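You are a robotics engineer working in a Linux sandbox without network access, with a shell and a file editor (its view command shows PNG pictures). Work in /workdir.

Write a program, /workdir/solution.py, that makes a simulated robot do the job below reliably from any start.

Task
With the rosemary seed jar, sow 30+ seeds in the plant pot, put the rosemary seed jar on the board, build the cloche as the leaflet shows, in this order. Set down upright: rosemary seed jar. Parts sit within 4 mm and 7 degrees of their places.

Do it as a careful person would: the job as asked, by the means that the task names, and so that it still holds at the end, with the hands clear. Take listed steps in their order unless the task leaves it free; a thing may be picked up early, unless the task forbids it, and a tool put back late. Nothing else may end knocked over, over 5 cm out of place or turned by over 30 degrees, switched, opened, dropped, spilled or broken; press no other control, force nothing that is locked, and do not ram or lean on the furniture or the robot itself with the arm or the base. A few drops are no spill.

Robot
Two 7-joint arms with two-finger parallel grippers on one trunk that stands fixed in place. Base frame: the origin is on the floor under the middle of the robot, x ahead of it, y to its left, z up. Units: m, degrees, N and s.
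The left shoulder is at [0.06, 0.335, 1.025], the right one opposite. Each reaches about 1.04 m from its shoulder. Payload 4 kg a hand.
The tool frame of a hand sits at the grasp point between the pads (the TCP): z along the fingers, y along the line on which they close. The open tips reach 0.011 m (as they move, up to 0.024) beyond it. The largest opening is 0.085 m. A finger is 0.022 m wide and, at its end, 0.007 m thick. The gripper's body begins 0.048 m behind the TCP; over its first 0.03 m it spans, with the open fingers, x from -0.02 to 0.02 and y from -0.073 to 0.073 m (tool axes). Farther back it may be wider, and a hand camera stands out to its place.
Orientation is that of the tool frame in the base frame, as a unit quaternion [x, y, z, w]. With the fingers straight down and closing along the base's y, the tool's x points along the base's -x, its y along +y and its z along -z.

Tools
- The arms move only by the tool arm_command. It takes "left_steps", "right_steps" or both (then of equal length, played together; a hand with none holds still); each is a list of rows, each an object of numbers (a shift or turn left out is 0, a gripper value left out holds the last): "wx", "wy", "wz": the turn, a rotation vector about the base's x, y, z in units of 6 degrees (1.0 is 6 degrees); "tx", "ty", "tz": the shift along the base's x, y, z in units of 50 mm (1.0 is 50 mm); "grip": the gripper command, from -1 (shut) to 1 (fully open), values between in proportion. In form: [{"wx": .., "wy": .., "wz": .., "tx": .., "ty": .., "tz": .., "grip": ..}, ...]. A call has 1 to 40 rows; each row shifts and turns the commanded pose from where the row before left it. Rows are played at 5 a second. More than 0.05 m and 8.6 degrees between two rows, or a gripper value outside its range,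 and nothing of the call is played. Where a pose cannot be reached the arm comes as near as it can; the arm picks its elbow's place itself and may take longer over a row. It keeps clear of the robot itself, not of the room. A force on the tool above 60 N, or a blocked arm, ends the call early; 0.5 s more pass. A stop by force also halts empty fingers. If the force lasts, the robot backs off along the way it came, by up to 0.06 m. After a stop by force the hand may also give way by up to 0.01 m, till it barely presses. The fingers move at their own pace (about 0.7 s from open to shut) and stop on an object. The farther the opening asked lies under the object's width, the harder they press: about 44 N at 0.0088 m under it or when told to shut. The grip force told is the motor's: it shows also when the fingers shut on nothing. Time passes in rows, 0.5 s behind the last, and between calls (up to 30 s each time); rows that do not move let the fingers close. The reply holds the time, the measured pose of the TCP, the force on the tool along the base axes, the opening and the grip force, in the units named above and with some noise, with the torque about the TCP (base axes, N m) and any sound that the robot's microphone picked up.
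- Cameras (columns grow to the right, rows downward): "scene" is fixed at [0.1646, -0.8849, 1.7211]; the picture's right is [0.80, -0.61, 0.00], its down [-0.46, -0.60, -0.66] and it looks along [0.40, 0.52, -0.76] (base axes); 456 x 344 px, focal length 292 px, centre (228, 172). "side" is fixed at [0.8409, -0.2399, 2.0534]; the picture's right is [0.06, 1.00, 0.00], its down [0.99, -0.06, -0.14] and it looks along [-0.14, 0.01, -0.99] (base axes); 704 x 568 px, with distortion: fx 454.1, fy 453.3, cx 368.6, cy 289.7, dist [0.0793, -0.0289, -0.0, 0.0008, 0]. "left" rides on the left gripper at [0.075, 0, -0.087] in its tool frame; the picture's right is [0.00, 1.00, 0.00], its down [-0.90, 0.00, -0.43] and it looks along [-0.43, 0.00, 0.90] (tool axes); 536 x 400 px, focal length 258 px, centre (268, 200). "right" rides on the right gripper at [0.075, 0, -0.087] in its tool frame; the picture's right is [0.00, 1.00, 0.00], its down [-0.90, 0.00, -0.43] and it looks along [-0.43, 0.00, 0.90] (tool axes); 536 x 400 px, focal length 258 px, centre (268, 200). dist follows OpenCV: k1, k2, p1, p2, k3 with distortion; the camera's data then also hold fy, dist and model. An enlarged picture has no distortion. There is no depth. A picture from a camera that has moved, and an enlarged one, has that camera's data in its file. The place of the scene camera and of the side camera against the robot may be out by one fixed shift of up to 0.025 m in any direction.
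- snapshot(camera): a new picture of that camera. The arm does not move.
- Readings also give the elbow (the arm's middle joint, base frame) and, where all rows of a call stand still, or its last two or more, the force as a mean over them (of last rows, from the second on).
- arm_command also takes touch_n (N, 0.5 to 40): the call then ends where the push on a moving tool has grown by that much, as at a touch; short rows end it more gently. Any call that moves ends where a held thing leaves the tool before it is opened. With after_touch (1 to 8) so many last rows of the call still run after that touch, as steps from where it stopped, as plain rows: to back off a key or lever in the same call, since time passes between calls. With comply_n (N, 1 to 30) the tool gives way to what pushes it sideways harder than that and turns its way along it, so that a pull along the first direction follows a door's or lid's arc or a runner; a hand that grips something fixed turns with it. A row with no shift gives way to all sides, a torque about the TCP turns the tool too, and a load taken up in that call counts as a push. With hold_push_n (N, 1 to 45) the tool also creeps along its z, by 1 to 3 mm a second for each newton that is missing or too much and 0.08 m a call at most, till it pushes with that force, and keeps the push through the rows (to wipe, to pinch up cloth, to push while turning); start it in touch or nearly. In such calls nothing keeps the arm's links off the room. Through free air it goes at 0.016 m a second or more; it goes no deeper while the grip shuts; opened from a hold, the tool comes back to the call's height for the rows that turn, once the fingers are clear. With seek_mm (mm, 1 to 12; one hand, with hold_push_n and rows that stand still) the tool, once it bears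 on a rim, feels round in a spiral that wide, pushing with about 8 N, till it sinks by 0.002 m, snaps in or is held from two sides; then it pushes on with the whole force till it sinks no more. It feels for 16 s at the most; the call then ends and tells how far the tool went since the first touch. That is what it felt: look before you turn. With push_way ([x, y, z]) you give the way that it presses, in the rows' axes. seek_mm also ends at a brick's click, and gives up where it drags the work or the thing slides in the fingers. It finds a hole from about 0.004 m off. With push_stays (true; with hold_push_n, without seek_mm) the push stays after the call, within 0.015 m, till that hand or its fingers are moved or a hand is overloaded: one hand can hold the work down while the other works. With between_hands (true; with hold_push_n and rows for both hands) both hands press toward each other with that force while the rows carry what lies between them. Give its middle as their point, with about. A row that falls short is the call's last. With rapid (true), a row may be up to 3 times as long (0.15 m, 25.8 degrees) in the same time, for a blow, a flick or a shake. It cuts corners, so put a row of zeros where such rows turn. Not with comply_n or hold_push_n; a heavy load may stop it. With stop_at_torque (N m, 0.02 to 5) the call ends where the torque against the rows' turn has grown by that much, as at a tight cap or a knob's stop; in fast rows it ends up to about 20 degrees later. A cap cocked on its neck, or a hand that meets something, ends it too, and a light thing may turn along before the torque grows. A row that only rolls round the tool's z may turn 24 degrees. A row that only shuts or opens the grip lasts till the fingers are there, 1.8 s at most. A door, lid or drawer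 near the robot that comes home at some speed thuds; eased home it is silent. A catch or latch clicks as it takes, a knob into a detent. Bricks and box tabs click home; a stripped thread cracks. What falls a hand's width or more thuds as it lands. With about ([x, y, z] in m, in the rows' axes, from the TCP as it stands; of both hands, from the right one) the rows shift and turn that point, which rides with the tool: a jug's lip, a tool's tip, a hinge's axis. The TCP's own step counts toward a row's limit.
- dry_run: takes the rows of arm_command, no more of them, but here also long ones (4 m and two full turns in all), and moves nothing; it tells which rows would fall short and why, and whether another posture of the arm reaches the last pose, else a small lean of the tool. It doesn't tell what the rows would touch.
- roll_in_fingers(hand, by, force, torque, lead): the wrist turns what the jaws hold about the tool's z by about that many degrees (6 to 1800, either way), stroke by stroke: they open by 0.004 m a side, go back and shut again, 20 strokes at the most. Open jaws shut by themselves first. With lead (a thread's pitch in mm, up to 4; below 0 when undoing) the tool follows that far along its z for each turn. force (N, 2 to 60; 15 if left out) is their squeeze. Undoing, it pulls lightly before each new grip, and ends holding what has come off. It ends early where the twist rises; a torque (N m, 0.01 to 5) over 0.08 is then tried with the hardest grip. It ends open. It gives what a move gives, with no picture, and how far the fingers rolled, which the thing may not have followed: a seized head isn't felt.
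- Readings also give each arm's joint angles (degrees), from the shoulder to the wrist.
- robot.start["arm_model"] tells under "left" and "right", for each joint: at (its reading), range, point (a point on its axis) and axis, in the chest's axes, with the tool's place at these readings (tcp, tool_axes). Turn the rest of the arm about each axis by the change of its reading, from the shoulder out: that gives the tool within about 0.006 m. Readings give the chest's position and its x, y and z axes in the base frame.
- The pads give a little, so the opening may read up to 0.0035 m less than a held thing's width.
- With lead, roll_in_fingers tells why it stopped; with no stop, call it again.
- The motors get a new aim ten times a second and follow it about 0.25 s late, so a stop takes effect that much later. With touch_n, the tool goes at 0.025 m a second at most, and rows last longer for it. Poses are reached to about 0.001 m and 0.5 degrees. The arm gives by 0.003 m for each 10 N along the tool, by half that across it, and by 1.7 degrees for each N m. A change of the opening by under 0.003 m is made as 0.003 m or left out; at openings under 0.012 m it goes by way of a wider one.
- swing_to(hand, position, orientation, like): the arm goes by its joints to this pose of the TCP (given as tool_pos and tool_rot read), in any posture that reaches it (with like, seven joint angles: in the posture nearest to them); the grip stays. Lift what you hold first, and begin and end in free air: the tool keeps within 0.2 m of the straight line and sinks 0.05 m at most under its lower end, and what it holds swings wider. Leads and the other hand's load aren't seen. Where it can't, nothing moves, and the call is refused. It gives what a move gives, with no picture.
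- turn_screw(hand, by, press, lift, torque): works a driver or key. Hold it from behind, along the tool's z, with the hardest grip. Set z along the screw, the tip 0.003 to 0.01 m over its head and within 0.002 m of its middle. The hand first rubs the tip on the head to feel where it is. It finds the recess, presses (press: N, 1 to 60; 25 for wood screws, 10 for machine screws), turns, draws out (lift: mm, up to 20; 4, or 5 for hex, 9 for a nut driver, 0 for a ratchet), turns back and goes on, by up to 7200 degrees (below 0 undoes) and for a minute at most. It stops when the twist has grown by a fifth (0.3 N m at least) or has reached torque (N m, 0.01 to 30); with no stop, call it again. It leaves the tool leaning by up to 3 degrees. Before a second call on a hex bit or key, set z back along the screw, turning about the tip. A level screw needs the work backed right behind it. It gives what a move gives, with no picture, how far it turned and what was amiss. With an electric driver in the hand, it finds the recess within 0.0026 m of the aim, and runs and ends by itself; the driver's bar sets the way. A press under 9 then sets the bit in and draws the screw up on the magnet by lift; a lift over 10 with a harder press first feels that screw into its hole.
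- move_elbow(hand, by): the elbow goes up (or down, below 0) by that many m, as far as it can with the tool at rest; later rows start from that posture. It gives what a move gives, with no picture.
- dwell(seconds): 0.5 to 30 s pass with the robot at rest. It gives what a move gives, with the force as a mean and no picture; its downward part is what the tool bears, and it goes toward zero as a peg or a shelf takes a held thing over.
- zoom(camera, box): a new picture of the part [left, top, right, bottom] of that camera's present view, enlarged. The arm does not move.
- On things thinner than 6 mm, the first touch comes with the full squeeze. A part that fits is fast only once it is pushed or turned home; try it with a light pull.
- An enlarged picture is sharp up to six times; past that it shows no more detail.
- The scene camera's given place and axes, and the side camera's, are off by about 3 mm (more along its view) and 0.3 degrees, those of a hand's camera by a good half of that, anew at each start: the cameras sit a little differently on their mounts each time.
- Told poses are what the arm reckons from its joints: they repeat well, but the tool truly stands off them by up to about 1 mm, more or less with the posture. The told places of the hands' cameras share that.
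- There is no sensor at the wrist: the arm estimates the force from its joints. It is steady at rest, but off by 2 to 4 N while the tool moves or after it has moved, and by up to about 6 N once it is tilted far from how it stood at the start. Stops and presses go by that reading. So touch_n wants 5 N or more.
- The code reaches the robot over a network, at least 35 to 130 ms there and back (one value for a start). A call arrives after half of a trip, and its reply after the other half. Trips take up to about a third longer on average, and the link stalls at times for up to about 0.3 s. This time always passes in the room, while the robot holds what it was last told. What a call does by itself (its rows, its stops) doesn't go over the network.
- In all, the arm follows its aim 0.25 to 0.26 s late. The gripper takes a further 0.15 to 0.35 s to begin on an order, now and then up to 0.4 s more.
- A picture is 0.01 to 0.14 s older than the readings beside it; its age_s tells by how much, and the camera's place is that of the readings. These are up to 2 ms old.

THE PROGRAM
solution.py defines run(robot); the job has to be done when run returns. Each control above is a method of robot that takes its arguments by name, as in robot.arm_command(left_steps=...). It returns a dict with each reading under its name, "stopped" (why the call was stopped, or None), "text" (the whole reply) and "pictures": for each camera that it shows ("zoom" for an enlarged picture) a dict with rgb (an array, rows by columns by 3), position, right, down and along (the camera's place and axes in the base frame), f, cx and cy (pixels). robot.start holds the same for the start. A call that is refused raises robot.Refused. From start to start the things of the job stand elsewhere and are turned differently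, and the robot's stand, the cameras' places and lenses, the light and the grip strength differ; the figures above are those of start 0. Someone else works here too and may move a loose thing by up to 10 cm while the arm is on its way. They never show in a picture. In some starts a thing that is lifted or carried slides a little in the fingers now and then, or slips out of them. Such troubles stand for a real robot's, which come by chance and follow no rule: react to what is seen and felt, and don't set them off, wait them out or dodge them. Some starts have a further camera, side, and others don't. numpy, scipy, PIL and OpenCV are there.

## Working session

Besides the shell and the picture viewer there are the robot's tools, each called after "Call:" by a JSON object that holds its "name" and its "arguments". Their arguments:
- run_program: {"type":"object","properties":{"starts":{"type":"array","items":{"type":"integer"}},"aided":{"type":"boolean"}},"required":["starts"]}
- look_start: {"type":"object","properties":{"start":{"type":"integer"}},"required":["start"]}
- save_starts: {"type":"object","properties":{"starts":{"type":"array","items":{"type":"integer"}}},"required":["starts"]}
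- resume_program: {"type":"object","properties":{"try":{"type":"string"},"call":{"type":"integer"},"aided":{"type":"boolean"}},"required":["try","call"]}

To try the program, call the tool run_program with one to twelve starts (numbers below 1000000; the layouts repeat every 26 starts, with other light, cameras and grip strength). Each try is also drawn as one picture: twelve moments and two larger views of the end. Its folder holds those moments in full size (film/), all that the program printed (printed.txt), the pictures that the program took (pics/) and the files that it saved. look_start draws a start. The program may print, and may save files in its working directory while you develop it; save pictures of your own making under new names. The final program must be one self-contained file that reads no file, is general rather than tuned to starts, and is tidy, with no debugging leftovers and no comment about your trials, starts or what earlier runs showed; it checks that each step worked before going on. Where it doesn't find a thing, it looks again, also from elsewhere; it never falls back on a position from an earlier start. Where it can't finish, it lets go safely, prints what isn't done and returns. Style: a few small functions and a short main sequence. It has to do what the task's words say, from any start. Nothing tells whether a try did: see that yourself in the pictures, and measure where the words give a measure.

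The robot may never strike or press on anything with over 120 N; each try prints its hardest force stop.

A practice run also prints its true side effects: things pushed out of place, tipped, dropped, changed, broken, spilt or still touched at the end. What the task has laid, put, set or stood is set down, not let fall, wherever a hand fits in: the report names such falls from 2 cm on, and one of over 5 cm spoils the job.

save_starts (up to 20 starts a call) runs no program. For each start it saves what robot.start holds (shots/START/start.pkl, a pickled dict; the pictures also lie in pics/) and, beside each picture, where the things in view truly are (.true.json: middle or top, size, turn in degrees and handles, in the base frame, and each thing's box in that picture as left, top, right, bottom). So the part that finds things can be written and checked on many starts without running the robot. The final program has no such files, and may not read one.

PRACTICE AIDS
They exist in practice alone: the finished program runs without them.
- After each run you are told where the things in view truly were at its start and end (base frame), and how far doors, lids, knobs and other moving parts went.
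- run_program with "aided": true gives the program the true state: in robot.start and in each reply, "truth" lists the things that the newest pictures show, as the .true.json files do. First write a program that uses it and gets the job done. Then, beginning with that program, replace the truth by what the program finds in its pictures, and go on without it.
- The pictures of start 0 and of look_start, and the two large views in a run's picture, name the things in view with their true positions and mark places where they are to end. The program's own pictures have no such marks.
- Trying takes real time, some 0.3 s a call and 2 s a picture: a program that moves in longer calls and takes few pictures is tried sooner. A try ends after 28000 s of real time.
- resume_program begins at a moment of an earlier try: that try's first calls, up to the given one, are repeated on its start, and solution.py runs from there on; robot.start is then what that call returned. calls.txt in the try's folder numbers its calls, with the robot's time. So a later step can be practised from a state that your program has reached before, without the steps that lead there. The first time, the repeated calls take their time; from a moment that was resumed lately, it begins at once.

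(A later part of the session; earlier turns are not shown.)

Call:
{"name": "run_program", "arguments": {"starts": [260,261,262,263,264,265,266,267,268,269,270,271]}}

```text
start 260: the program ran to its end; ended at 488 s after 257 calls; force stops 0; side effects: none; picture: runs/079_start260/film.png
truly, at the start (base frame, m): rosemary seed jar middle [0.697, 0.279, 0.843], turned -76.0 degrees; plant pot middle [0.924, -0.106, 0.846], turned 79.0 degrees; board top [0.656, -0.09, 0.808], turned -92.0 degrees; cloche dish middle [0.656, -0.09, 0.826], turned -92.0 degrees; plant stake middle [0.618, 0.144, 0.869], turned -92.0 degrees; stem thermometer middle [0.711, 0.146, 0.869], turned -92.0 degrees; clear dome middle [0.65, -0.285, 0.901], turned -92.0 degrees; vent plug middle [0.711, 0.058, 0.82], turned -92.0 degrees
truly, at the end (base frame, m): rosemary seed jar middle [0.599, 0.036, 0.851], turned -112.0 degrees; plant pot middle [0.657, -0.09, 0.878], turned 92.0 degrees; board top [0.656, -0.091, 0.808], turned -92.0 degrees; cloche dish middle [0.657, -0.091, 0.826], turned -92.0 degrees; plant stake middle [0.658, -0.032, 0.872], turned -92.0 degrees; stem thermometer middle [0.657, -0.151, 0.872], turned -105.0 degrees; clear dome middle [0.657, -0.091, 0.908], turned -44.0 degrees; vent plug middle [0.658, -0.091, 1.001], turned -68.0 degrees; cloche board middle [0.656, -0.091, 0.804], turned -92.0 degrees; stake holder middle [0.664, 0.144, 0.823], turned -92.0 degrees
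truly, parts that move: seed drawer slides from 0 (shut) to 300 (open) mm: 0 at the start, 0 to 0 on the way, 0 at the end; label drawer slides from 0 (shut) to 300 (open) mm: 0 at the start, 0 to 0 on the way, 0 at the end; mister nozzle turns from 0 (shut) to 90 (open) degrees: 90 at the start, 90 to 90 on the way, 90 at the end; mister trigger turns from 0 (shut) to 20 (open) degrees: -0 at the start, -0 to -0 on the way, -0 at the end
Done: the seeds are sown, the jar is on the board and the cloche is built.

start 261: the program ran to its end; ended at 494 s after 262 calls; force stops 0; side effects: none; picture: runs/079_start261/film.png
truly, at the start (base frame, m): rosemary seed jar middle [0.695, 0.283, 0.843], turned -87.0 degrees; plant pot middle [0.911, 0.024, 0.846], turned 121.0 degrees; board top [0.668, -0.043, 0.808], turned -90.0 degrees; cloche dish middle [0.668, -0.043, 0.826], turned -90.0 degrees; plant stake middle [0.621, 0.19, 0.869], turned -90.0 degrees; stem thermometer middle [0.714, 0.195, 0.869], turned -89.0 degrees; clear dome middle [0.67, -0.237, 0.901], turned -90.0 degrees; vent plug middle [0.717, 0.108, 0.82], turned -90.0 degrees; stake holder middle [0.666, 0.192, 0.823], turned -90.0 degrees; cloche board middle [0.668, -0.043, 0.804], turned -90.0 degrees
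truly, at the end (base frame, m): rosemary seed jar middle [0.607, 0.105, 0.851], turned 0.0 degrees; plant pot middle [0.669, -0.044, 0.878], turned 134.0 degrees; board top [0.668, -0.043, 0.808], turned -90.0 degrees; cloche dish middle [0.668, -0.043, 0.826], turned -90.0 degrees; plant stake middle [0.668, 0.016, 0.872], turned -89.0 degrees; stem thermometer middle [0.668, -0.104, 0.872], turned -102.0 degrees; clear dome middle [0.669, -0.041, 0.908], turned -90.0 degrees; vent plug middle [0.67, -0.042, 1.001], turned -90.0 degrees; cloche board middle [0.668, -0.043, 0.804], turned -90.0 degrees; stake holder middle [0.665, 0.194, 0.823], turned -89.0 degrees
truly, parts that move: seed drawer slides from 0 (shut) to 300 (open) mm: 0 at the start, 0 to 0 on the way, 0 at the end; kitchen scale tare button slides from 0 (shut) to 2 (open) mm: -0 at the start, -0 to -0 on the way, -0 at the end; label drawer slides from 0 (shut) to 300 (open) mm: 0 at the start, 0 to 0 on the way, 0 at the end; mister nozzle turns from 0 (shut) to 90 (open) degrees: 90 at the start, 90 to 90 on the way, 90 at the end; mister trigger turns from 0 (shut) to 20 (open) degrees: -0 at the start, -0 to -0 on the way, -0 at the end
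Done: the seeds are sown, the jar is on the board and the cloche is built.

start 262: the program ran to its end; ended at 502 s after 275 calls; force stops 0; side effects: none; picture: runs/079_start262/film.png
truly, at the start (base frame, m): rosemary seed jar middle [0.68, 0.309, 0.843], turned -92.0 degrees; plant pot middle [0.893, -0.04, 0.846], turned 154.0 degrees; board top [0.665, -0.085, 0.81], turned 95.0 degrees; cloche dish middle [0.665, -0.085, 0.828], turned 95.0 degrees; plant stake middle [0.729, -0.318, 0.872], turned 95.0 degrees; stem thermometer middle [0.637, -0.325, 0.871], turned 95.0 degrees; clear dome middle [0.647, 0.109, 0.903], turned 95.0 degrees; vent plug middle [0.628, -0.239, 0.822], turned 95.0 degrees; cloche leaflet middle [0.596, -0.654, 0.933], turned -91.0 degrees
truly, at the end (base frame, m): rosemary seed jar middle [0.736, -0.216, 0.854], turned -116.0 degrees; plant pot middle [0.665, -0.085, 0.879], turned 167.0 degrees; board top [0.665, -0.085, 0.81], turned 95.0 degrees; cloche dish middle [0.665, -0.085, 0.828], turned 95.0 degrees; plant stake middle [0.669, -0.144, 0.874], turned 95.0 degrees; stem thermometer middle [0.657, -0.025, 0.874], turned 101.0 degrees; clear dome middle [0.664, -0.085, 0.91], turned 95.0 degrees; vent plug middle [0.663, -0.085, 1.003], turned 95.0 degrees; cloche board middle [0.665, -0.085, 0.806], turned 95.0 degrees; stake holder middle [0.685, -0.319, 0.825], turned 95.0 degrees; plant label middle [0.796, -0.299, 0.804], turned -82.0 degrees
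truly, parts that move: seed drawer slides from 0 (shut) to 300 (open) mm: 0 at the start, 0 to 0 on the way, 0 at the end; label drawer slides from 0 (shut) to 300 (open) mm: 0 at the start, 0 to 0 on the way, 0 at the end; mister nozzle turns from 0 (shut) to 90 (open) degrees: 90 at the start, 90 to 90 on the way, 90 at the end; mister trigger turns from 0 (shut) to 20 (open) degrees: -0 at the start, -0 to -0 on the way, -0 at the end; propagator switch turns from -12 (shut) to 12 (open) degrees: -12 at the start, -12 to -12 on the way, -12 at the end; cloth drawer slides from 0 (shut) to 300 (open) mm: 0 at the start, 0 to 0 on the way, 0 at the end
Setback: the arm cannot swing there (it found no way there; nothing moved).
Done: the seeds are sown, the jar is on the board and the cloche is built.

start 263: the program ran to its end; ended at 548 s after 269 calls; force stops 0; side effects: none; picture: runs/079_start263/film.png
truly, at the start (base frame, m): rosemary seed jar middle [0.65, 0.39, 0.843], turned -87.0 degrees; plant pot middle [0.877, -0.103, 0.846], turned -118.0 degrees; board top [0.616, 0.029, 0.808], turned -91.0 degrees; cloche dish middle [0.616, 0.029, 0.826], turned -91.0 degrees; plant stake middle [0.577, 0.263, 0.869], turned -91.0 degrees; stem thermometer middle [0.67, 0.265, 0.869], turned -91.0 degrees; clear dome middle [0.612, -0.166, 0.901], turned -91.0 degrees; vent plug middle [0.67, 0.178, 0.82], turned -91.0 degrees; stake holder middle [0.622, 0.264, 0.823], turned -91.0 degrees; cloche board middle [0.616, 0.029, 0.804], turned -91.0 degrees; wooden dibber middle [0.785, 0.351, 0.813], turned 82.0 degrees
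truly, at the end (base frame, m): rosemary seed jar middle [0.559, 0.191, 0.851], turned 22.0 degrees; plant pot middle [0.616, 0.03, 0.878], turned -131.0 degrees; board top [0.617, 0.029, 0.808], turned -91.0 degrees; cloche dish middle [0.617, 0.029, 0.826], turned -91.0 degrees; plant stake middle [0.618, 0.088, 0.872], turned -91.0 degrees; stem thermometer middle [0.613, -0.032, 0.872], turned -101.0 degrees; clear dome middle [0.617, 0.03, 0.908], turned -55.0 degrees; vent plug middle [0.618, 0.03, 1.001], turned -104.0 degrees; cloche board middle [0.617, 0.029, 0.804], turned -91.0 degrees; stake holder middle [0.622, 0.264, 0.823], turned -91.0 degrees
truly, parts that move: seed drawer slides from 0 (shut) to 300 (open) mm: 0 at the start, 0 to 0 on the way, 0 at the end; kitchen scale tare button slides from 0 (shut) to 2 (open) mm: -0 at the start, -0 to -0 on the way, -0 at the end; mister nozzle turns from 0 (shut) to 90 (open) degrees: 90 at the start, 90 to 90 on the way, 90 at the end; mister trigger turns from 0 (shut) to 20 (open) degrees: -0 at the start, -0 to -0 on the way, -0 at the end; propagator switch turns from -12 (shut) to 12 (open) degrees: -12 at the start, -12 to -12 on the way, -12 at the end; label drawer slides from 0 (shut) to 300 (open) mm: 0 at the start, 0 to 0 on the way, 0 at the end
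Done: the seeds are sown, the jar is on the board and the cloche is built.

start 264: the program ran to its end; ended at 552 s after 280 calls; force stops 0; side effects: none; picture: runs/079_start264/film.png
truly, at the start (base frame, m): rosemary seed jar middle [0.681, 0.268, 0.843], turned -84.0 degrees; plant pot middle [0.86, -0.174, 0.846], turned -76.0 degrees; board top [0.617, -0.075, 0.808], turned -90.0 degrees; cloche dish middle [0.617, -0.075, 0.826], turned -90.0 degrees; plant stake middle [0.571, 0.157, 0.869], turned -90.0 degrees; stem thermometer middle [0.664, 0.163, 0.869], turned -90.0 degrees; clear dome middle [0.618, -0.27, 0.901], turned -90.0 degrees; vent plug middle [0.666, 0.075, 0.82], turned -90.0 degrees; stake holder middle [0.616, 0.16, 0.823], turned -90.0 degrees; cloche board middle [0.617, -0.075, 0.804], turned -90.0 degrees
truly, at the end (base frame, m): rosemary seed jar middle [0.556, 0.062, 0.851], turned -84.0 degrees; plant pot middle [0.617, -0.075, 0.878], turned -52.0 degrees; board top [0.617, -0.075, 0.808], turned -90.0 degrees; cloche dish middle [0.618, -0.075, 0.826], turned -90.0 degrees; plant stake middle [0.617, -0.017, 0.872], turned -90.0 degrees; stem thermometer middle [0.615, -0.134, 0.872], turned -78.0 degrees; clear dome middle [0.619, -0.074, 0.908], turned -54.0 degrees; vent plug middle [0.619, -0.075, 1.001], turned -77.0 degrees; cloche board middle [0.617, -0.075, 0.804], turned -90.0 degrees; stake holder middle [0.616, 0.16, 0.823], turned -90.0 degrees
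truly, parts that move: seed drawer slides from 0 (shut) to 300 (open) mm: 0 at the start, 0 to 0 on the way, 0 at the end; kitchen scale tare button slides from 0 (shut) to 2 (open) mm: -0 at the start, -0 to -0 on the way, -0 at the end; mister nozzle turns from 0 (shut) to 90 (open) degrees: 90 at the start, 90 to 90 on the way, 90 at the end; mister trigger turns from 0 (shut) to 20 (open) degrees: -0 at the start, -0 to -0 on the way, -0 at the end; label drawer slides from 0 (shut) to 300 (open) mm: 0 at the start, 0 to 0 on the way, 0 at the end
Setback: the dome is not where it was.
Done: the seeds are sown, the jar is on the board and the cloche is built.

start 265: the program ran to its end; ended at 503 s after 276 calls; force stops 0; side effects: none; picture: runs/079_start265/film.png
truly, at the start (base frame, m): rosemary seed jar middle [0.673, 0.323, 0.843], turned -82.0 degrees; plant pot middle [0.883, -0.199, 0.846], turned 139.0 degrees; board top [0.653, -0.031, 0.808], turned -91.0 degrees; cloche dish middle [0.653, -0.031, 0.826], turned -91.0 degrees; plant stake middle [0.613, 0.202, 0.869], turned -91.0 degrees; stem thermometer middle [0.705, 0.205, 0.869], turned -91.0 degrees; clear dome middle [0.649, -0.226, 0.901], turned -91.0 degrees; vent plug middle [0.706, 0.118, 0.82], turned -91.0 degrees; cloche leaflet middle [0.665, -0.656, 0.933], turned -88.0 degrees; stake holder middle [0.658, 0.204, 0.823], turned -91.0 degrees; wooden dibber middle [0.835, 0.301, 0.813], turned 82.0 degrees
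truly, at the end (base frame, m): rosemary seed jar middle [0.597, 0.092, 0.851], turned -118.0 degrees; plant pot middle [0.652, -0.032, 0.878], turned 162.0 degrees; board top [0.653, -0.031, 0.808], turned -91.0 degrees; cloche dish middle [0.653, -0.032, 0.826], turned -91.0 degrees; plant stake middle [0.654, 0.027, 0.872], turned -91.0 degrees; stem thermometer middle [0.653, -0.092, 0.872], turned -107.0 degrees; clear dome middle [0.654, -0.031, 0.908], turned -44.0 degrees; vent plug middle [0.654, -0.031, 1.001], turned -79.0 degrees; cloche board middle [0.653, -0.031, 0.804], turned -91.0 degrees; stake holder middle [0.658, 0.204, 0.823], turned -91.0 degrees
truly, parts that move: seed drawer slides from 0 (shut) to 300 (open) mm: 0 at the start, 0 to 0 on the way, 0 at the end; label drawer slides from 0 (shut) to 300 (open) mm: 0 at the start, 0 to 0 on the way, 0 at the end; mister nozzle turns from 0 (shut) to 90 (open) degrees: 90 at the start, 90 to 90 on the way, 90 at the end; mister trigger turns from 0 (shut) to 20 (open) degrees: -0 at the start, -0 to -0 on the way, -0 at the end; propagator switch turns from -12 (shut) to 12 (open) degrees: -12 at the start, -12 to -12 on the way, -12 at the end; cloth drawer slides from 0 (shut) to 300 (open) mm: 0 at the start, 0 to 0 on the way, 0 at the end
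Done: the seeds are sown, the jar is on the board and the cloche is built.

start 266: the program ran to its end; ended at 555 s after 311 calls; force stops 0; side effects: none; picture: runs/079_start266/film.png
truly, at the start (base frame, m): rosemary seed jar middle [0.628, 0.308, 0.843], turned -78.0 degrees; plant pot middle [0.841, -0.066, 0.846], turned -82.0 degrees; board top [0.612, -0.05, 0.808], turned -90.0 degrees; cloche dish middle [0.612, -0.05, 0.826], turned -90.0 degrees; plant stake middle [0.565, 0.183, 0.869], turned -90.0 degrees; stem thermometer middle [0.657, 0.188, 0.869], turned -89.0 degrees; clear dome middle [0.613, -0.245, 0.901], turned -90.0 degrees; vent plug middle [0.66, 0.101, 0.82], turned -90.0 degrees; cloche board middle [0.612, -0.05, 0.804], turned -90.0 degrees; stake holder middle [0.61, 0.185, 0.823], turned -90.0 degrees
truly, at the end (base frame, m): rosemary seed jar middle [0.552, 0.085, 0.851], turned -105.0 degrees; plant pot middle [0.611, -0.051, 0.878], turned -57.0 degrees; board top [0.612, -0.05, 0.808], turned -90.0 degrees; cloche dish middle [0.612, -0.05, 0.826], turned -90.0 degrees; plant stake middle [0.611, 0.009, 0.872], turned -90.0 degrees; stem thermometer middle [0.615, -0.111, 0.872], turned -88.0 degrees; clear dome middle [0.612, -0.051, 0.908], turned -54.0 degrees; vent plug middle [0.613, -0.051, 1.001], turned -77.0 degrees; cloche board middle [0.612, -0.05, 0.804], turned -90.0 degrees; stake holder middle [0.61, 0.186, 0.823], turned -90.0 degrees
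truly, parts that move: seed drawer slides from 0 (shut) to 300 (open) mm: 0 at the start, 0 to 0 on the way, 0 at the end; label drawer slides from 0 (shut) to 300 (open) mm: 0 at the start, 0 to 0 on the way, 0 at the end; mister nozzle turns from 0 (shut) to 90 (open) degrees: 90 at the start, 90 to 90 on the way, 90 at the end; mister trigger turns from 0 (shut) to 20 (open) degrees: -0 at the start, -0 to -0 on the way, -0 at the end
Setback: the stake has slipped.
Setback: the dome is not where it was.
Done: the seeds are sown, the jar is on the board and the cloche is built.

start 267: the program ran to its end; ended at 532 s after 284 calls; force stops 0; side effects: none; picture: runs/079_start267/film.png
truly, at the start (base frame, m): rosemary seed jar middle [0.605, 0.307, 0.843], turned -77.0 degrees; plant pot middle [0.84, -0.025, 0.846], turned 120.0 degrees; board top [0.559, -0.049, 0.808], turned -89.0 degrees; cloche dish middle [0.559, -0.049, 0.826], turned -89.0 degrees; plant stake middle [0.51, 0.183, 0.869], turned -89.0 degrees; stem thermometer middle [0.603, 0.189, 0.869], turned -89.0 degrees; clear dome middle [0.563, -0.244, 0.901], turned -89.0 degrees; vent plug middle [0.607, 0.102, 0.82], turned -89.0 degrees; stake holder middle [0.555, 0.186, 0.823], turned -89.0 degrees; cloche board middle [0.559, -0.049, 0.804], turned -89.0 degrees; wooden dibber middle [0.735, 0.251, 0.813], turned 82.0 degrees; soil tamper middle [0.825, 0.28, 0.839], turned -90.0 degrees
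truly, at the end (base frame, m): rosemary seed jar middle [0.495, 0.102, 0.851], turned 11.0 degrees; plant pot middle [0.559, -0.048, 0.878], turned 119.0 degrees; board top [0.559, -0.049, 0.808], turned -89.0 degrees; cloche dish middle [0.56, -0.049, 0.826], turned -89.0 degrees; plant stake middle [0.558, 0.009, 0.872], turned -89.0 degrees; stem thermometer middle [0.561, -0.111, 0.872], turned -103.0 degrees; clear dome middle [0.561, -0.049, 0.908], turned -65.0 degrees; vent plug middle [0.561, -0.049, 1.001], turned -101.0 degrees; cloche board middle [0.559, -0.049, 0.804], turned -89.0 degrees; stake holder middle [0.555, 0.186, 0.823], turned -89.0 degrees; cloche leaflet middle [0.563, -0.631, 0.933], turned -87.0 degrees
truly, parts that move: seed drawer slides from 0 (shut) to 300 (open) mm: 0 at the start, 0 to 0 on the way, 0 at the end; kitchen scale tare button slides from 0 (shut) to 2 (open) mm: -0 at the start, -0 to -0 on the way, -0 at the end; label drawer slides from 0 (shut) to 300 (open) mm: 0 at the start, 0 to 0 on the way, 0 at the end; mister nozzle turns from 0 (shut) to 90 (open) degrees: 90 at the start, 90 to 90 on the way, 90 at the end; mister trigger turns from 0 (shut) to 20 (open) degrees: -0 at the start, -0 to -0 on the way, -0 at the end
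Setback: the dome is not where it was.
Done: the seeds are sown, the jar is on the board and the cloche is built.

start 268: the program ran to its end; ended at 485 s after 267 calls; force stops 0; side effects: none; picture: runs/079_start268/film.png
truly, at the start (base frame, m): rosemary seed jar middle [0.658, 0.361, 0.843], turned -92.0 degrees; plant pot middle [0.835, -0.105, 0.846], turned 168.0 degrees; board top [0.622, -0.044, 0.808], turned -92.0 degrees; cloche dish middle [0.622, -0.044, 0.826], turned -92.0 degrees; plant stake middle [0.583, 0.19, 0.869], turned -92.0 degrees; stem thermometer middle [0.676, 0.192, 0.869], turned -92.0 degrees; clear dome middle [0.616, -0.239, 0.901], turned -92.0 degrees; vent plug middle [0.676, 0.105, 0.82], turned -92.0 degrees; cloche board middle [0.622, -0.044, 0.804], turned -92.0 degrees; stake holder middle [0.628, 0.191, 0.823], turned -92.0 degrees
truly, at the end (base frame, m): rosemary seed jar middle [0.564, 0.095, 0.851], turned -128.0 degrees; plant pot middle [0.622, -0.043, 0.878], turned 179.0 degrees; board top [0.622, -0.044, 0.808], turned -92.0 degrees; cloche dish middle [0.622, -0.044, 0.826], turned -92.0 degrees; plant stake middle [0.623, 0.015, 0.872], turned -92.0 degrees; stem thermometer middle [0.621, -0.105, 0.872], turned -105.0 degrees; clear dome middle [0.623, -0.043, 0.908], turned -56.0 degrees; vent plug middle [0.623, -0.044, 1.001], turned -80.0 degrees; cloche board middle [0.622, -0.044, 0.804], turned -92.0 degrees; stake holder middle [0.628, 0.191, 0.823], turned -91.0 degrees
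truly, parts that move: seed drawer slides from 0 (shut) to 300 (open) mm: 0 at the start, 0 to 0 on the way, 0 at the end; label drawer slides from 0 (shut) to 300 (open) mm: 0 at the start, 0 to 0 on the way, 0 at the end; kitchen scale tare button slides from 0 (shut) to 2 (open) mm: -0 at the start, -0 to -0 on the way, -0 at the end; mister nozzle turns from 0 (shut) to 90 (open) degrees: 90 at the start, 90 to 90 on the way, 90 at the end; mister trigger turns from 0 (shut) to 20 (open) degrees: -0 at the start, -0 to -0 on the way, -0 at the end
Done: the seeds are sown, the jar is on the board and the cloche is built.

start 269: the program ran to its end; ended at 538 s after 288 calls; force stops 0; side effects: none; picture: runs/079_start269/film.png
truly, at the start (base frame, m): rosemary seed jar middle [0.669, 0.338, 0.843], turned -96.0 degrees; plant pot middle [0.851, -0.023, 0.846], turned 71.0 degrees; board top [0.626, -0.018, 0.808], turned -90.0 degrees; cloche dish middle [0.626, -0.018, 0.826], turned -90.0 degrees; plant stake middle [0.582, 0.216, 0.869], turned -90.0 degrees; stem thermometer middle [0.675, 0.22, 0.869], turned -90.0 degrees; clear dome middle [0.624, -0.213, 0.901], turned -90.0 degrees; vent plug middle [0.677, 0.132, 0.82], turned -90.0 degrees; stake holder middle [0.627, 0.217, 0.823], turned -90.0 degrees; cloche board middle [0.626, -0.018, 0.804], turned -90.0 degrees
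truly, at the end (base frame, m): rosemary seed jar middle [0.564, 0.118, 0.851], turned -107.0 degrees; plant pot middle [0.624, -0.019, 0.878], turned 70.0 degrees; board top [0.626, -0.018, 0.808], turned -90.0 degrees; cloche dish middle [0.626, -0.018, 0.826], turned -90.0 degrees; plant stake middle [0.626, 0.042, 0.872], turned -90.0 degrees; stem thermometer middle [0.624, -0.079, 0.872], turned -104.0 degrees; clear dome middle [0.626, -0.017, 0.908], turned -90.0 degrees; vent plug middle [0.627, -0.017, 1.001], turned -68.0 degrees; cloche board middle [0.626, -0.018, 0.804], turned -90.0 degrees; stake holder middle [0.627, 0.218, 0.823], turned -90.0 degrees
truly, parts that move: seed drawer slides from 0 (shut) to 300 (open) mm: 0 at the start, 0 to 0 on the way, 0 at the end; label drawer slides from 0 (shut) to 300 (open) mm: 0 at the start, 0 to 0 on the way, 0 at the end; mister nozzle turns from 0 (shut) to 90 (open) degrees: 90 at the start, 90 to 90 on the way, 90 at the end; mister trigger turns from 0 (shut) to 20 (open) degrees: -0 at the start, -0 to -0 on the way, -0 at the end
Setback: the plug is not where it was.
Done: the seeds are sown, the jar is on the board and the cloche is built.

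start 270: the program ran to its end; ended at 490 s after 265 calls; force stops 0; side effects: none; picture: runs/079_start270/film.png
truly, at the start (base frame, m): rosemary seed jar middle [0.641, 0.372, 0.843], turned -77.0 degrees; plant pot middle [0.875, -0.016, 0.846], turned -42.0 degrees; board top [0.633, -0.036, 0.808], turned -90.0 degrees; cloche dish middle [0.633, -0.036, 0.826], turned -90.0 degrees; plant stake middle [0.587, 0.197, 0.869], turned -90.0 degrees; stem thermometer middle [0.68, 0.202, 0.869], turned -90.0 degrees; clear dome middle [0.633, -0.231, 0.901], turned -90.0 degrees; vent plug middle [0.683, 0.114, 0.82], turned -90.0 degrees; stake holder middle [0.632, 0.199, 0.823], turned -90.0 degrees; cloche board middle [0.633, -0.036, 0.804], turned -90.0 degrees
truly, at the end (base frame, m): rosemary seed jar middle [0.572, 0.1, 0.851], turned -102.0 degrees; plant pot middle [0.634, -0.036, 0.878], turned -42.0 degrees; board top [0.633, -0.036, 0.808], turned -90.0 degrees; cloche dish middle [0.633, -0.036, 0.826], turned -90.0 degrees; plant stake middle [0.633, 0.022, 0.872], turned -90.0 degrees; stem thermometer middle [0.634, -0.097, 0.872], turned -106.0 degrees; clear dome middle [0.634, -0.037, 0.908], turned -54.0 degrees; vent plug middle [0.634, -0.038, 1.001], turned -78.0 degrees; cloche board middle [0.633, -0.036, 0.804], turned -90.0 degrees; stake holder middle [0.632, 0.199, 0.823], turned -90.0 degrees
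truly, parts that move: seed drawer slides from 0 (shut) to 300 (open) mm: 0 at the start, 0 to 0 on the way, 0 at the end; label drawer slides from 0 (shut) to 300 (open) mm: 0 at the start, 0 to 0 on the way, 0 at the end; kitchen scale tare button slides from 0 (shut) to 2 (open) mm: -0 at the start, -0 to -0 on the way, -0 at the end; cloth drawer slides from 0 (shut) to 300 (open) mm: 0 at the start, 0 to 0 on the way, 0 at the end; mister trigger turns from 0 (shut) to 20 (open) degrees: -0 at the start, -0 to -0 on the way, -0 at the end
Done: the seeds are sown, the jar is on the board and the cloche is built.

start 271: the program ran to its end; ended at 477 s after 267 calls; force stops 0; side effects: none; picture: runs/079_start271/film.png
truly, at the start (base frame, m): rosemary seed jar middle [0.578, 0.326, 0.843], turned -79.0 degrees; plant pot middle [0.856, 0.03, 0.846], turned -174.0 degrees; board top [0.575, -0.032, 0.808], turned -89.0 degrees; cloche dish middle [0.575, -0.032, 0.826], turned -89.0 degrees; plant stake middle [0.527, 0.2, 0.869], turned -89.0 degrees; stem thermometer middle [0.62, 0.206, 0.869], turned -89.0 degrees; clear dome middle [0.577, -0.227, 0.901], turned -89.0 degrees; vent plug middle [0.623, 0.118, 0.82], turned -89.0 degrees; stake holder middle [0.572, 0.203, 0.823], turned -89.0 degrees; wooden dibber middle [0.735, 0.251, 0.813], turned 82.0 degrees; cloche board middle [0.575, -0.032, 0.804], turned -89.0 degrees
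truly, at the end (base frame, m): rosemary seed jar middle [0.512, 0.103, 0.851], turned -103.0 degrees; plant pot middle [0.576, -0.032, 0.878], turned -174.0 degrees; board top [0.575, -0.032, 0.808], turned -89.0 degrees; cloche dish middle [0.575, -0.032, 0.826], turned -89.0 degrees; plant stake middle [0.574, 0.026, 0.872], turned -90.0 degrees; stem thermometer middle [0.576, -0.094, 0.872], turned -108.0 degrees; clear dome middle [0.576, -0.033, 0.908], turned -65.0 degrees; vent plug middle [0.577, -0.033, 1.001], turned -90.0 degrees; cloche board middle [0.575, -0.032, 0.804], turned -89.0 degrees; stake holder middle [0.573, 0.203, 0.823], turned -89.0 degrees
truly, parts that move: seed drawer slides from 0 (shut) to 300 (open) mm: 0 at the start, 0 to 0 on the way, 0 at the end; label drawer slides from 0 (shut) to 300 (open) mm: 0 at the start, 0 to 0 on the way, 0 at the end; kitchen scale tare button slides from 0 (shut) to 2 (open) mm: -0 at the start, -0 to -0 on the way, -0 at the end; mister nozzle turns from 0 (shut) to 90 (open) degrees: 90 at the start, 90 to 90 on the way, 90 at the end; mister trigger turns from 0 (shut) to 20 (open) degrees: -0 at the start, -0 to -0 on the way, -0 at the end
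Done: the seeds are sown, the jar is on the board and the cloche is built.
```

```bash
cd /workdir && cmp solution.py w/solution_078.py && echo same && ls && ls runs 2>/dev/null | tail -5; cat w/off.py; cat w/seeds.py
```

```text
same
build.sh
lib0.py
meas.py
mont.py
pics
runs
shots
show.sh
solution.py
src
start0
t.py
tools_list.py
w
079_start267
079_start268
079_start269
079_start270
079_start271
import numpy as np,sys
# start, dish x y yaw, pot, stake, thermometer, dome, plug (mm)
for l in sys.stdin:
    v=list(map(float,l.split()))
    if not v: continue
    d=np.array(v[1:3]); h=np.array([np.cos(np.radians(v[3])),np.sin(np.radians(v[3]))]); P=np.array(v[4:]).reshape(5,2)
    print(int(v[0]),dict(zip(('pot','stake','therm','dome','plug'),[round(float(np.linalg.norm(p-d-u*58.5*h)),1) for p,u in zip(P,(0,-1,1,0,0))])))
import sys,glob,json,os,cv2,numpy as np
ims=[]
for d in sorted(glob.glob(f'/workdir/runs/{sys.argv[1]}_start*')):
    P=[(f,json.load(open(f))) for f in sorted(glob.glob(d+'/pics/*zoom.json'))]
    k=[i for i,(f,p) in enumerate(P) if abs(p['position'][2]-1.0824)<0.003 and abs(p['along'][0]-0.18)<0.01 and abs(p['along'][1])<0.02][0]
    im=cv2.imread(P[k-1][0].replace('.json','.png'))[20:380,88:448]; im=(255*(im/255)**0.7).astype(np.uint8)
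    cv2.putText(im,d[-3:],(3,16),0,0.6,(0,255,255),2); ims.append(im)
while len(ims)%4: ims.append(0*ims[0])
cv2.imwrite('/workdir/w/a.png',np.vstack([np.hstack(ims[i:i+4]) for i in range(0,len(ims),4)]))
```

```bash
cd /workdir && python w/seeds.py 079; ls runs/079_start263; tail -30 runs/079_start263/printed.txt; cat runs/079_start266/printed.txt
```

```text
calls.txt
film
film.png
pics
printed.txt
solution.py
Done: the seeds are sown, the jar is on the board and the cloche is built.
Setback: the stake has slipped.
Setback: the dome is not where it was.
Done: the seeds are sown, the jar is on the board and the cloche is built.
```

View /workdir/w/a.png

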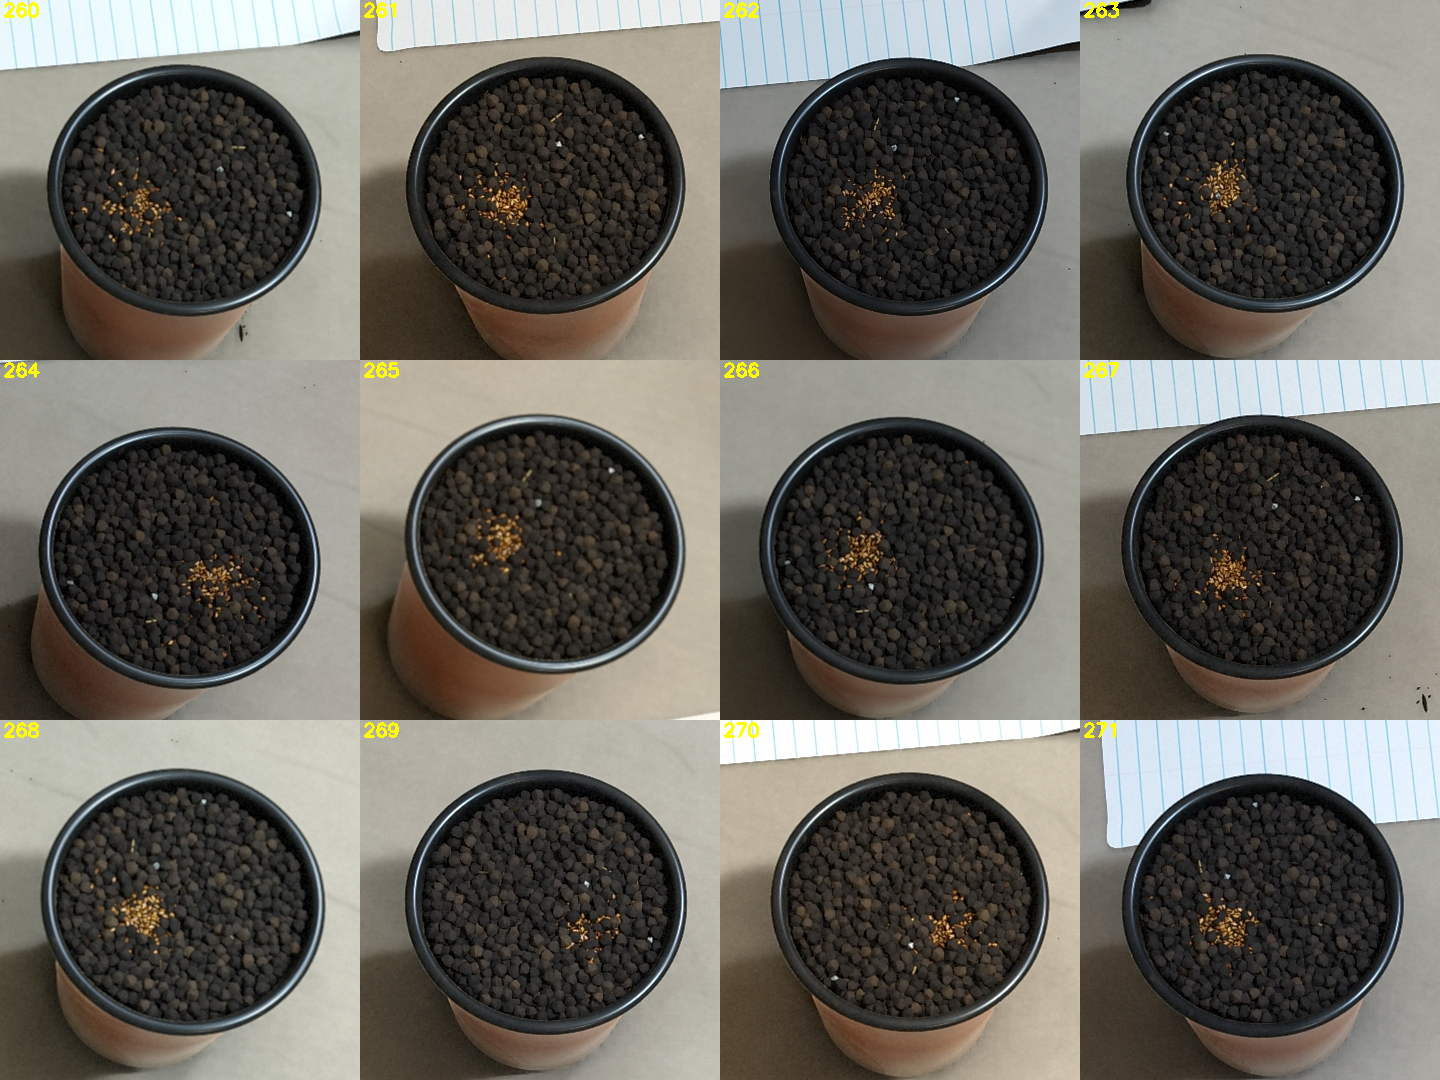

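```bash
cd /workdir && python - <<'E'
import cv2
a=cv2.imread('w/a.png')
import numpy as np
c=[a[870:990,540:660],a[870:990,900:1020]]
cv2.imwrite('w/o.png',np.hstack([cv2.resize(x,None,fx=6,fy=6,interpolation=cv2.INTER_CUBIC) for x in c]))
E
sed -n 1,330p solution.py
```

```text
"""Sow rosemary from its jar, put the jar on the board and build the cloche."""
import itertools
from collections import namedtuple
from contextlib import suppress

import cv2
import numpy as np
from scipy.ndimage import gaussian_filter, map_coordinates
from scipy.spatial.transform import Rotation as Rot

X, Y, Z = np.eye(3)
MAT, BOARD, JAR_ALOFT, HIGH = 0.803, 0.808, 1.012, 1.16
SOCKET_RADIUS, SOCKET_TOP, DISH_FLOOR, POT_SEAT, PLUG_SEAT = 0.0585, 0.031, 0.007, 0.027, 0.174
RODS, ROD_LENGTH, ROD_OFFSET, HOLDER_FLOOR, HOLDER_TOP = ('stake', 'thermometer'), 0.115, 0.0452, 0.004, 0.029
SEEDS_WANTED, SEED_AREA = 30, 0.8e-6
POT_PACE = 0.005  # per row; any faster, and the squeezed pot may lose soil

# Each thing as a stack of upright cylinders: radius and top above its foot.
SHAPES = {
    'dish': [(0.084, 0.022), (0.044, 0.037)],
    'pot': [(0.051, 0.085)],
    'jar': [(0.020, 0.086)],
    'dome': [(0.076, 0.125), (0.062, 0.148), (0.042, 0.160), (0.020, 0.186)],
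    'plug': [(0.019, 0.025)],
    'stake': [(0.012, 0.115)],
    'thermometer': [(0.010, 0.115)],
}

# How each thing is held: the point of its axis `height` above its foot lies on the pads, `reach` beyond the TCP.
# The fingers come at `opening`, are told to go to `squeeze` and have lost the thing under `empty`.
Grip = namedtuple('Grip', 'height reach leans roll opening squeeze empty standoff')
GRIPS = {
    'jar': Grip(0.040, 0.0, (70,), 180, 0.085, 0.034, 0.036, 0.09),
    'fallen jar': Grip(0.020, 0.006, (20, 5), 0, 0.065, 0.034, 0.036, 0.07),
    'pot': Grip(0.044, 0.004, (70,), 180, 0.085, 0.0765, 0.07, 0.11),
    'stake': Grip(0.114, 0.0115, (20, 35), 0, 0.035, 0.0, 0.0015, 0.07),
    'thermometer': Grip(0.114, 0.0115, (20, 35, 50), 0, 0.035, 0.0, 0.008, 0.07),
    'dome': Grip(0.176, 0.011, (20, 32, 45), 0, 0.070, 0.028, 0.033, 0.07),
    'plug': Grip(0.023, 0.015, (15, 28, 40), 0, 0.050, 0.028, 0.033, 0.08),
}
FINGERTIP = (0.007, 0, 0.023)
JAR_WAIST = 0.048  # how far from its foot a fallen jar is taken

# What each thing goes into or onto, and how high above that one's foot its own foot ends.
SEATS = {'jar': ('board', 0.0), 'pot': ('dish', POT_SEAT), 'stake': ('dish', DISH_FLOOR),
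         'thermometer': ('dish', DISH_FLOOR), 'dome': ('dish', DISH_FLOOR), 'plug': ('dome', PLUG_SEAT)}


class Setback(Exception):
    """Something slipped, was shifted or was in the way; the step may be tried again."""


class Trouble(Exception):
    """A step cannot be done."""


def heading(yaw):
    return np.array([np.cos(np.radians(yaw)), np.sin(np.radians(yaw)), 0.0])


def bearing(way):
    return np.degrees(np.arctan2(way[..., 1], way[..., 0]))


def at_height(p, z):
    return np.array([p[0], p[1], z])


def apart(a, b):
    return float(np.hypot(a[0] - b[0], a[1] - b[1]))


def attitude(yaw, lean, roll=0.0):
    """Fingers `lean` degrees ahead of straight down; roll 0 has the camera below, 180 on top."""
    return Rot.from_euler('ZYZ', [yaw, 180 - lean, roll], degrees=True)


# ---------------------------------------------------------------- the arms

# A held thing, with its foot and its axis in the tool frame.
Load = namedtuple('Load', 'name foot axis')


def hand_balls(opening):
    """The hand as balls in its tool frame: x, y, z and radius."""
    pad, tip, knuckle = opening / 2 + 0.004, 0.024 - 1.8 * opening ** 2, 0.047 + 0.13 * opening
    finger = [(0.007, pad, tip - 0.005, 0.006), (-0.007, pad, tip - 0.005, 0.006), (0, pad, tip - 0.022, 0.011),
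              (0, pad + 0.001, tip - 0.04, 0.016), (0, 0.030 + 0.33 * opening, -0.050, 0.020),
              (0, knuckle, -0.080, 0.020), (0.060, 0.022, -0.156, 0.028)]
    body = [(0.082, 0, -0.100, 0.024), (-0.038, 0, -0.104, 0.025), (0, 0, -0.072, 0.025), (0, 0, -0.115, 0.040)]
    wrist = [(0, 0, z, 0.046) for z in np.arange(-0.15, -0.32, -0.04)]
    return np.vstack([finger, np.array(finger) * [1, -1, 1, 1], body, wrist])


class Arm:
    """One arm: its readings, its moves, what it holds and a model of its joints."""

    def __init__(self, robot, hand):
        self.robot, self.hand, self.reply = robot, hand, robot.start
        self.side = 1 if hand == 'left' else -1
        model = robot.start['arm_model'][hand]
        axes, chest = np.array(robot.start['chest axes']), np.array(robot.start['chest position'])
        self.zero, self.limits = np.radians(model['at']), np.radians(model['range'])
        self.points = np.vstack([model['point'], model['tcp']]) @ axes + chest
        self.axes = np.array(model['axis']) @ axes
        self.axes /= np.linalg.norm(self.axes, axis=1, keepdims=True)
        self.tool = Rot.from_matrix((np.array(model['tool_axes']) @ axes).T).as_matrix()
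        self.aim = self.pos, self.rot
        self.camera, self.load, self.taken_as = Camera(self), None, None

    def note(self, reply):
        self.reply = reply
        if 'crack' in reply['text']:
            print('A crack was heard: something may be broken.')

    def read(self, name):
        return np.array(self.reply[f'{self.hand}_{name}'])

    @property
    def pos(self):
        return self.read('tool_pos')

    @property
    def rot(self):
        return Rot.from_quat(self.read('tool_rot'))

    @property
    def joints(self):
        return np.radians(self.read('joint angles'))

    @property
    def foot(self):
        """Where the foot of the held thing is."""
        return self.pos + self.rot.apply(self.load.foot)

    def hold(self, name, foot, axis):
        self.load = Load(name, *self.rot.inv().apply([foot - self.pos, axis]))

    def chain(self, q):
        """Joint points with the TCP, joint axes and tool rotation, for many postures at once."""
        turn, shift = np.tile(np.eye(3), (len(q), 1, 1)), np.zeros((len(q), 3))
        points, axes = [], []
        for i in range(7):
            points.append(turn @ self.points[i] + shift)
            axes.append(turn @ self.axes[i])
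            turn = turn @ Rot.from_rotvec(np.outer(q[:, i] - self.zero[i], self.axes[i])).as_matrix()
            shift = points[-1] - turn @ self.points[i]
        points.append(turn @ self.points[7] + shift)
        return np.stack(points, 1), np.stack(axes, 1), turn @ self.tool

    def solve(self, q, pos, rot, rounds):
        """Least joint motion from q toward the poses; gives the postures and how far they miss."""
        for _ in range(rounds):
            points, axes, tool = self.chain(q)
            twist = Rot.from_matrix(rot.as_matrix() @ tool.transpose(0, 2, 1)).as_rotvec()
            miss = np.hstack([pos - points[:, 7], twist])
            jac = np.concatenate([np.cross(axes, points[:, 7:] - points[:, :7]), axes], 2)
            step = (jac @ np.linalg.solve(jac.transpose(0, 2, 1) @ jac + 2e-4 * np.eye(6), miss[..., None]))[..., 0]
            step /= np.maximum(1, np.abs(step).max(1, keepdims=True) / 0.4)
            q = np.clip(q + step, *self.limits.T)
        return q, np.linalg.norm(miss * [1, 1, 1, 0.2, 0.2, 0.2], axis=1)

    def balls(self, q, hand):
        """Centres and radii of balls that cover the hand and the arm."""
        points, _, tool = self.chain(q)
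        forearm = points[:, 3:4] + np.linspace(0, 1, 7)[:, None] * (points[:, 5:6] - points[:, 3:4])
        centres = np.hstack([points[:, 7:] + hand[:, :3] @ tool.transpose(0, 2, 1), forearm])
        return centres, np.r_[hand[:, 3], [0.06] * 7]

    def send(self, rows, **options):
        """Plays rows; where the tool is stopped or falls short, the robot aims at where it is, and so does this arm."""
        for first in range(0, len(rows), 40):
            self.note(self.robot.arm_command(**{self.hand + '_steps': rows[first:first + 40]}, **options))
            if self.reply['stopped']:
                break
        off = np.linalg.norm(self.pos - self.aim[0]) > 0.005 or (self.rot * self.aim[1].inv()).magnitude() > 0.035
        if off or self.reply['stopped']:
            self.aim = self.pos, self.rot
        return self.reply['stopped']

    def move(self, pos, rot=None, step=0.03, turn=6.0, **options):
        """A straight line to a pose, eased in and out; gives the reason if the call was stopped."""
        rot = self.aim[1] if rot is None else rot
        step = min(step, POT_PACE) if self.load and self.load.name == 'pot' else step
        shift, twist = pos - self.aim[0], (rot * self.aim[1].inv()).as_rotvec(degrees=True)
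        time = np.linspace(0, 1, 2 + int(1.5 * max(np.linalg.norm(shift) / step, np.linalg.norm(twist) / turn)))
        rows = np.outer(np.diff(time ** 2 * (3 - 2 * time)), np.r_[shift / 0.05, twist / 6])
        self.aim = pos, rot
        return self.send([dict(zip(('tx', 'ty', 'tz', 'wx', 'wy', 'wz'), row)) for row in rows.tolist()], **options)

    def shift(self, by, **options):
        return self.move(self.aim[0] + by, **options)

    def grip(self, opening):
        self.send([{'grip': float(np.clip(opening / 0.0425 - 1, -1, 1))}])

    def wait(self, seconds):
        self.note(self.robot.dwell(seconds=seconds))

    def come_to_rest(self):
        """Holds still till two readings of the fingers agree; on a thing that gives, they may hunt for a while."""
        before = np.inf
        for _ in range(8):
            self.wait(0.5)
            now = np.array([self.read('width'), self.read('finger_force')])
            if (np.abs(now - before) < (0.0006, 2.0)).all():
                return
            before = now

    def swing(self, pos, rot, posture):
        try:
            self.note(self.robot.swing_to(hand=self.hand, position=pos.tolist(), orientation=rot.as_quat().tolist(),
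                                          like=np.degrees(posture).tolist()))
        except self.robot.Refused as refusal:
            raise Setback(f'the arm cannot swing there ({refusal})')
        self.aim = self.pos, self.rot


# ---------------------------------------------------------------- choosing a way

Leg = namedtuple('Leg', 'paths cylinders opening')


def clearance(centres, radii, cylinders):
    """Each ball's gap to the nearest of the cylinders (x, y, radius, top) or to the table."""
    sideways = np.linalg.norm(centres[..., None, :2] - cylinders[:, :2], axis=-1) - cylinders[:, 2]
    above = centres[..., None, 2] - cylinders[:, 3]
    gaps = np.hypot(np.maximum(sideways, 0), np.maximum(above, 0)).min(-1)
    return np.minimum(gaps, centres[..., 2] - BOARD + 0.02) - radii


def posture_costs(arm, q, miss, leg):
    """Costs for lack of room, of joint travel, of bend in elbow and wrist, and of reach; 10 is too much."""
    def lack(value, wanted):
        return 10 * np.maximum(0, 1 - value / wanted) ** 3
    spare = np.degrees(np.minimum(q - arm.limits[:, 0], arm.limits[:, 1] - q)).min(1)
    gaps = clearance(*arm.balls(q, hand_balls(leg.opening)), leg.cylinders)
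    elbow, wrist = np.degrees([q[:, 3], np.abs(q[:, 5])])
    return np.array([(0.7 * lack(gaps, 0.03) + lack(gaps, 0.006)).sum(1), lack(spare, 30),
                     2 * lack(elbow, 55), 0.6 * lack(wrist, 40), (miss / 0.003) ** 2])


def path_cost(arm, q, paths, leg):
    """Plays equally long paths from the postures q; gives the cost of each and the last postures."""
    points, _, tool = arm.chain(q)
    pos, rot, costs = points[:, 7], Rot.from_matrix(tool), []
    for poses in zip(*paths):
        shift = np.array([p for p, _ in poses]) - pos
        twist = (Rot.concatenate([r for _, r in poses]) * rot.inv()).as_rotvec()
        count = int(1 + max(np.abs(shift).max() / 0.04, np.abs(twist).max() / 0.2))
        for _ in range(count):
            pos, rot = pos + shift / count, Rot.from_rotvec(twist / count) * rot
            q, miss = arm.solve(q, pos, rot, 3)
            costs.append(posture_costs(arm, q, miss, leg))
    return (np.max(costs, 0) + np.mean(costs, 0)).sum(0), q


def first_postures(arm, pos, rot):
    """Distinct elbow-up postures that reach a pose."""
    toward = bearing(pos - 0.31 * rot.apply(Z) - arm.points[1])
    seeds = np.radians([(swivel - toward, 25, swivel, 90, a, b, c) for swivel in (-35, 0, 35)
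                        for a in (-110, 0, 110) for b in (-60, 60) for c in (-140, -30, 60, 150)])
    q, miss = arm.solve(seeds, pos, rot, 30)
    kept = []
    for posture in q[(miss < 0.001) & (arm.chain(q)[0][:, 3, 2] > 1.2)]:
        if all(np.abs(posture - other).max() > 0.5 for other in kept):
            kept.append(posture)
    return kept


def best_way(arm, legs, swing):
    """Cheapest path of the first leg that also leaves a way through the later legs.

    A leg has alternative paths, the cylinders to keep clear of and the fingers' opening.
    Gives the cost, the posture to begin in and the path.
    """
    starts = [(q, path) for path in legs[0].paths for q in (first_postures(arm, *path[0]) if swing else [arm.joints])]
    if not starts:
        return np.inf, None, None
    q, origin = np.array([posture for posture, _ in starts]), np.arange(len(starts))
    on_the_way = [posture_costs(arm, q + share * (arm.joints - q), np.zeros(len(q)), legs[0])[0]
                  for share in np.arange(0, 1, 0.1)]
    effort = 0.05 * np.abs(q - arm.joints).max(1) + swing * np.max(on_the_way, 0)
    cost, q = path_cost(arm, q, [path for _, path in starts], legs[0])
    cost += effort
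    for leg in legs[1:]:
        kept = np.argsort(cost)[:20]
        repeated = np.repeat(kept, len(leg.paths))
        more, q = path_cost(arm, q[repeated], leg.paths * len(kept), leg)
        cost, origin = cost[repeated] + more, origin[repeated]
    best = np.argmin(cost)
    return (cost[best], *starts[origin[best]])


# ---------------------------------------------------------------- what things look like

def ring(radius, height, count=32, arc=180, thick=0.0):
    """Outline points of a level circle as rows of place, tangent and the radius of the wire."""
    a = np.radians(arc) * ((np.arange(count) + 0.5) / count * 2 - 1)
    cos, sin, one = np.cos(a), np.sin(a), np.ones(count)
    return np.c_[radius * cos, radius * sin, height * one, -sin, cos, 0 * one, thick * one]


def line(start, end, count=8, thick=0.0):
    way, share = np.subtract(end, start), (np.arange(count) + 0.5) / count
    return np.c_[start + np.outer(share, way), np.tile(way / np.linalg.norm(way), (count, 1)), thick * np.ones(count)]


def flanks(low, high, radii, count=8):
    """The two sides of an upright cylinder or cone."""
    return np.vstack([line(low * Z, high * Z, count, side * np.linspace(*radii, count)) for side in (1, -1)])


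def frame(half_x, half_y, height, counts):
    corners = [(x * half_x, y * half_y, height) for x, y in ((1, -1), (1, 1), (-1, 1), (-1, -1), (1, -1))]
    return np.vstack([line(a, b, count) for a, b, count in zip(corners, corners[1:], 2 * counts)])


def shifted(parts, by):
    return np.vstack(parts) + np.r_[by, 0, 0, 0, 0]


def laid(outline):
    """The jar's outline on its side, with its foot toward x and its waist over the origin."""
    turn = Rot.from_rotvec(-90 * Y, degrees=True)
    return np.c_[turn.apply(outline[:, :3]) + (JAR_WAIST, 0, 0.02), turn.apply(outline[:, 3:6]), outline[:, 6]]


def mirrored(start, end, count, by):
    return np.vstack([line(start, end, count), line(np.multiply(start, by), np.multiply(end, by), count)])
```

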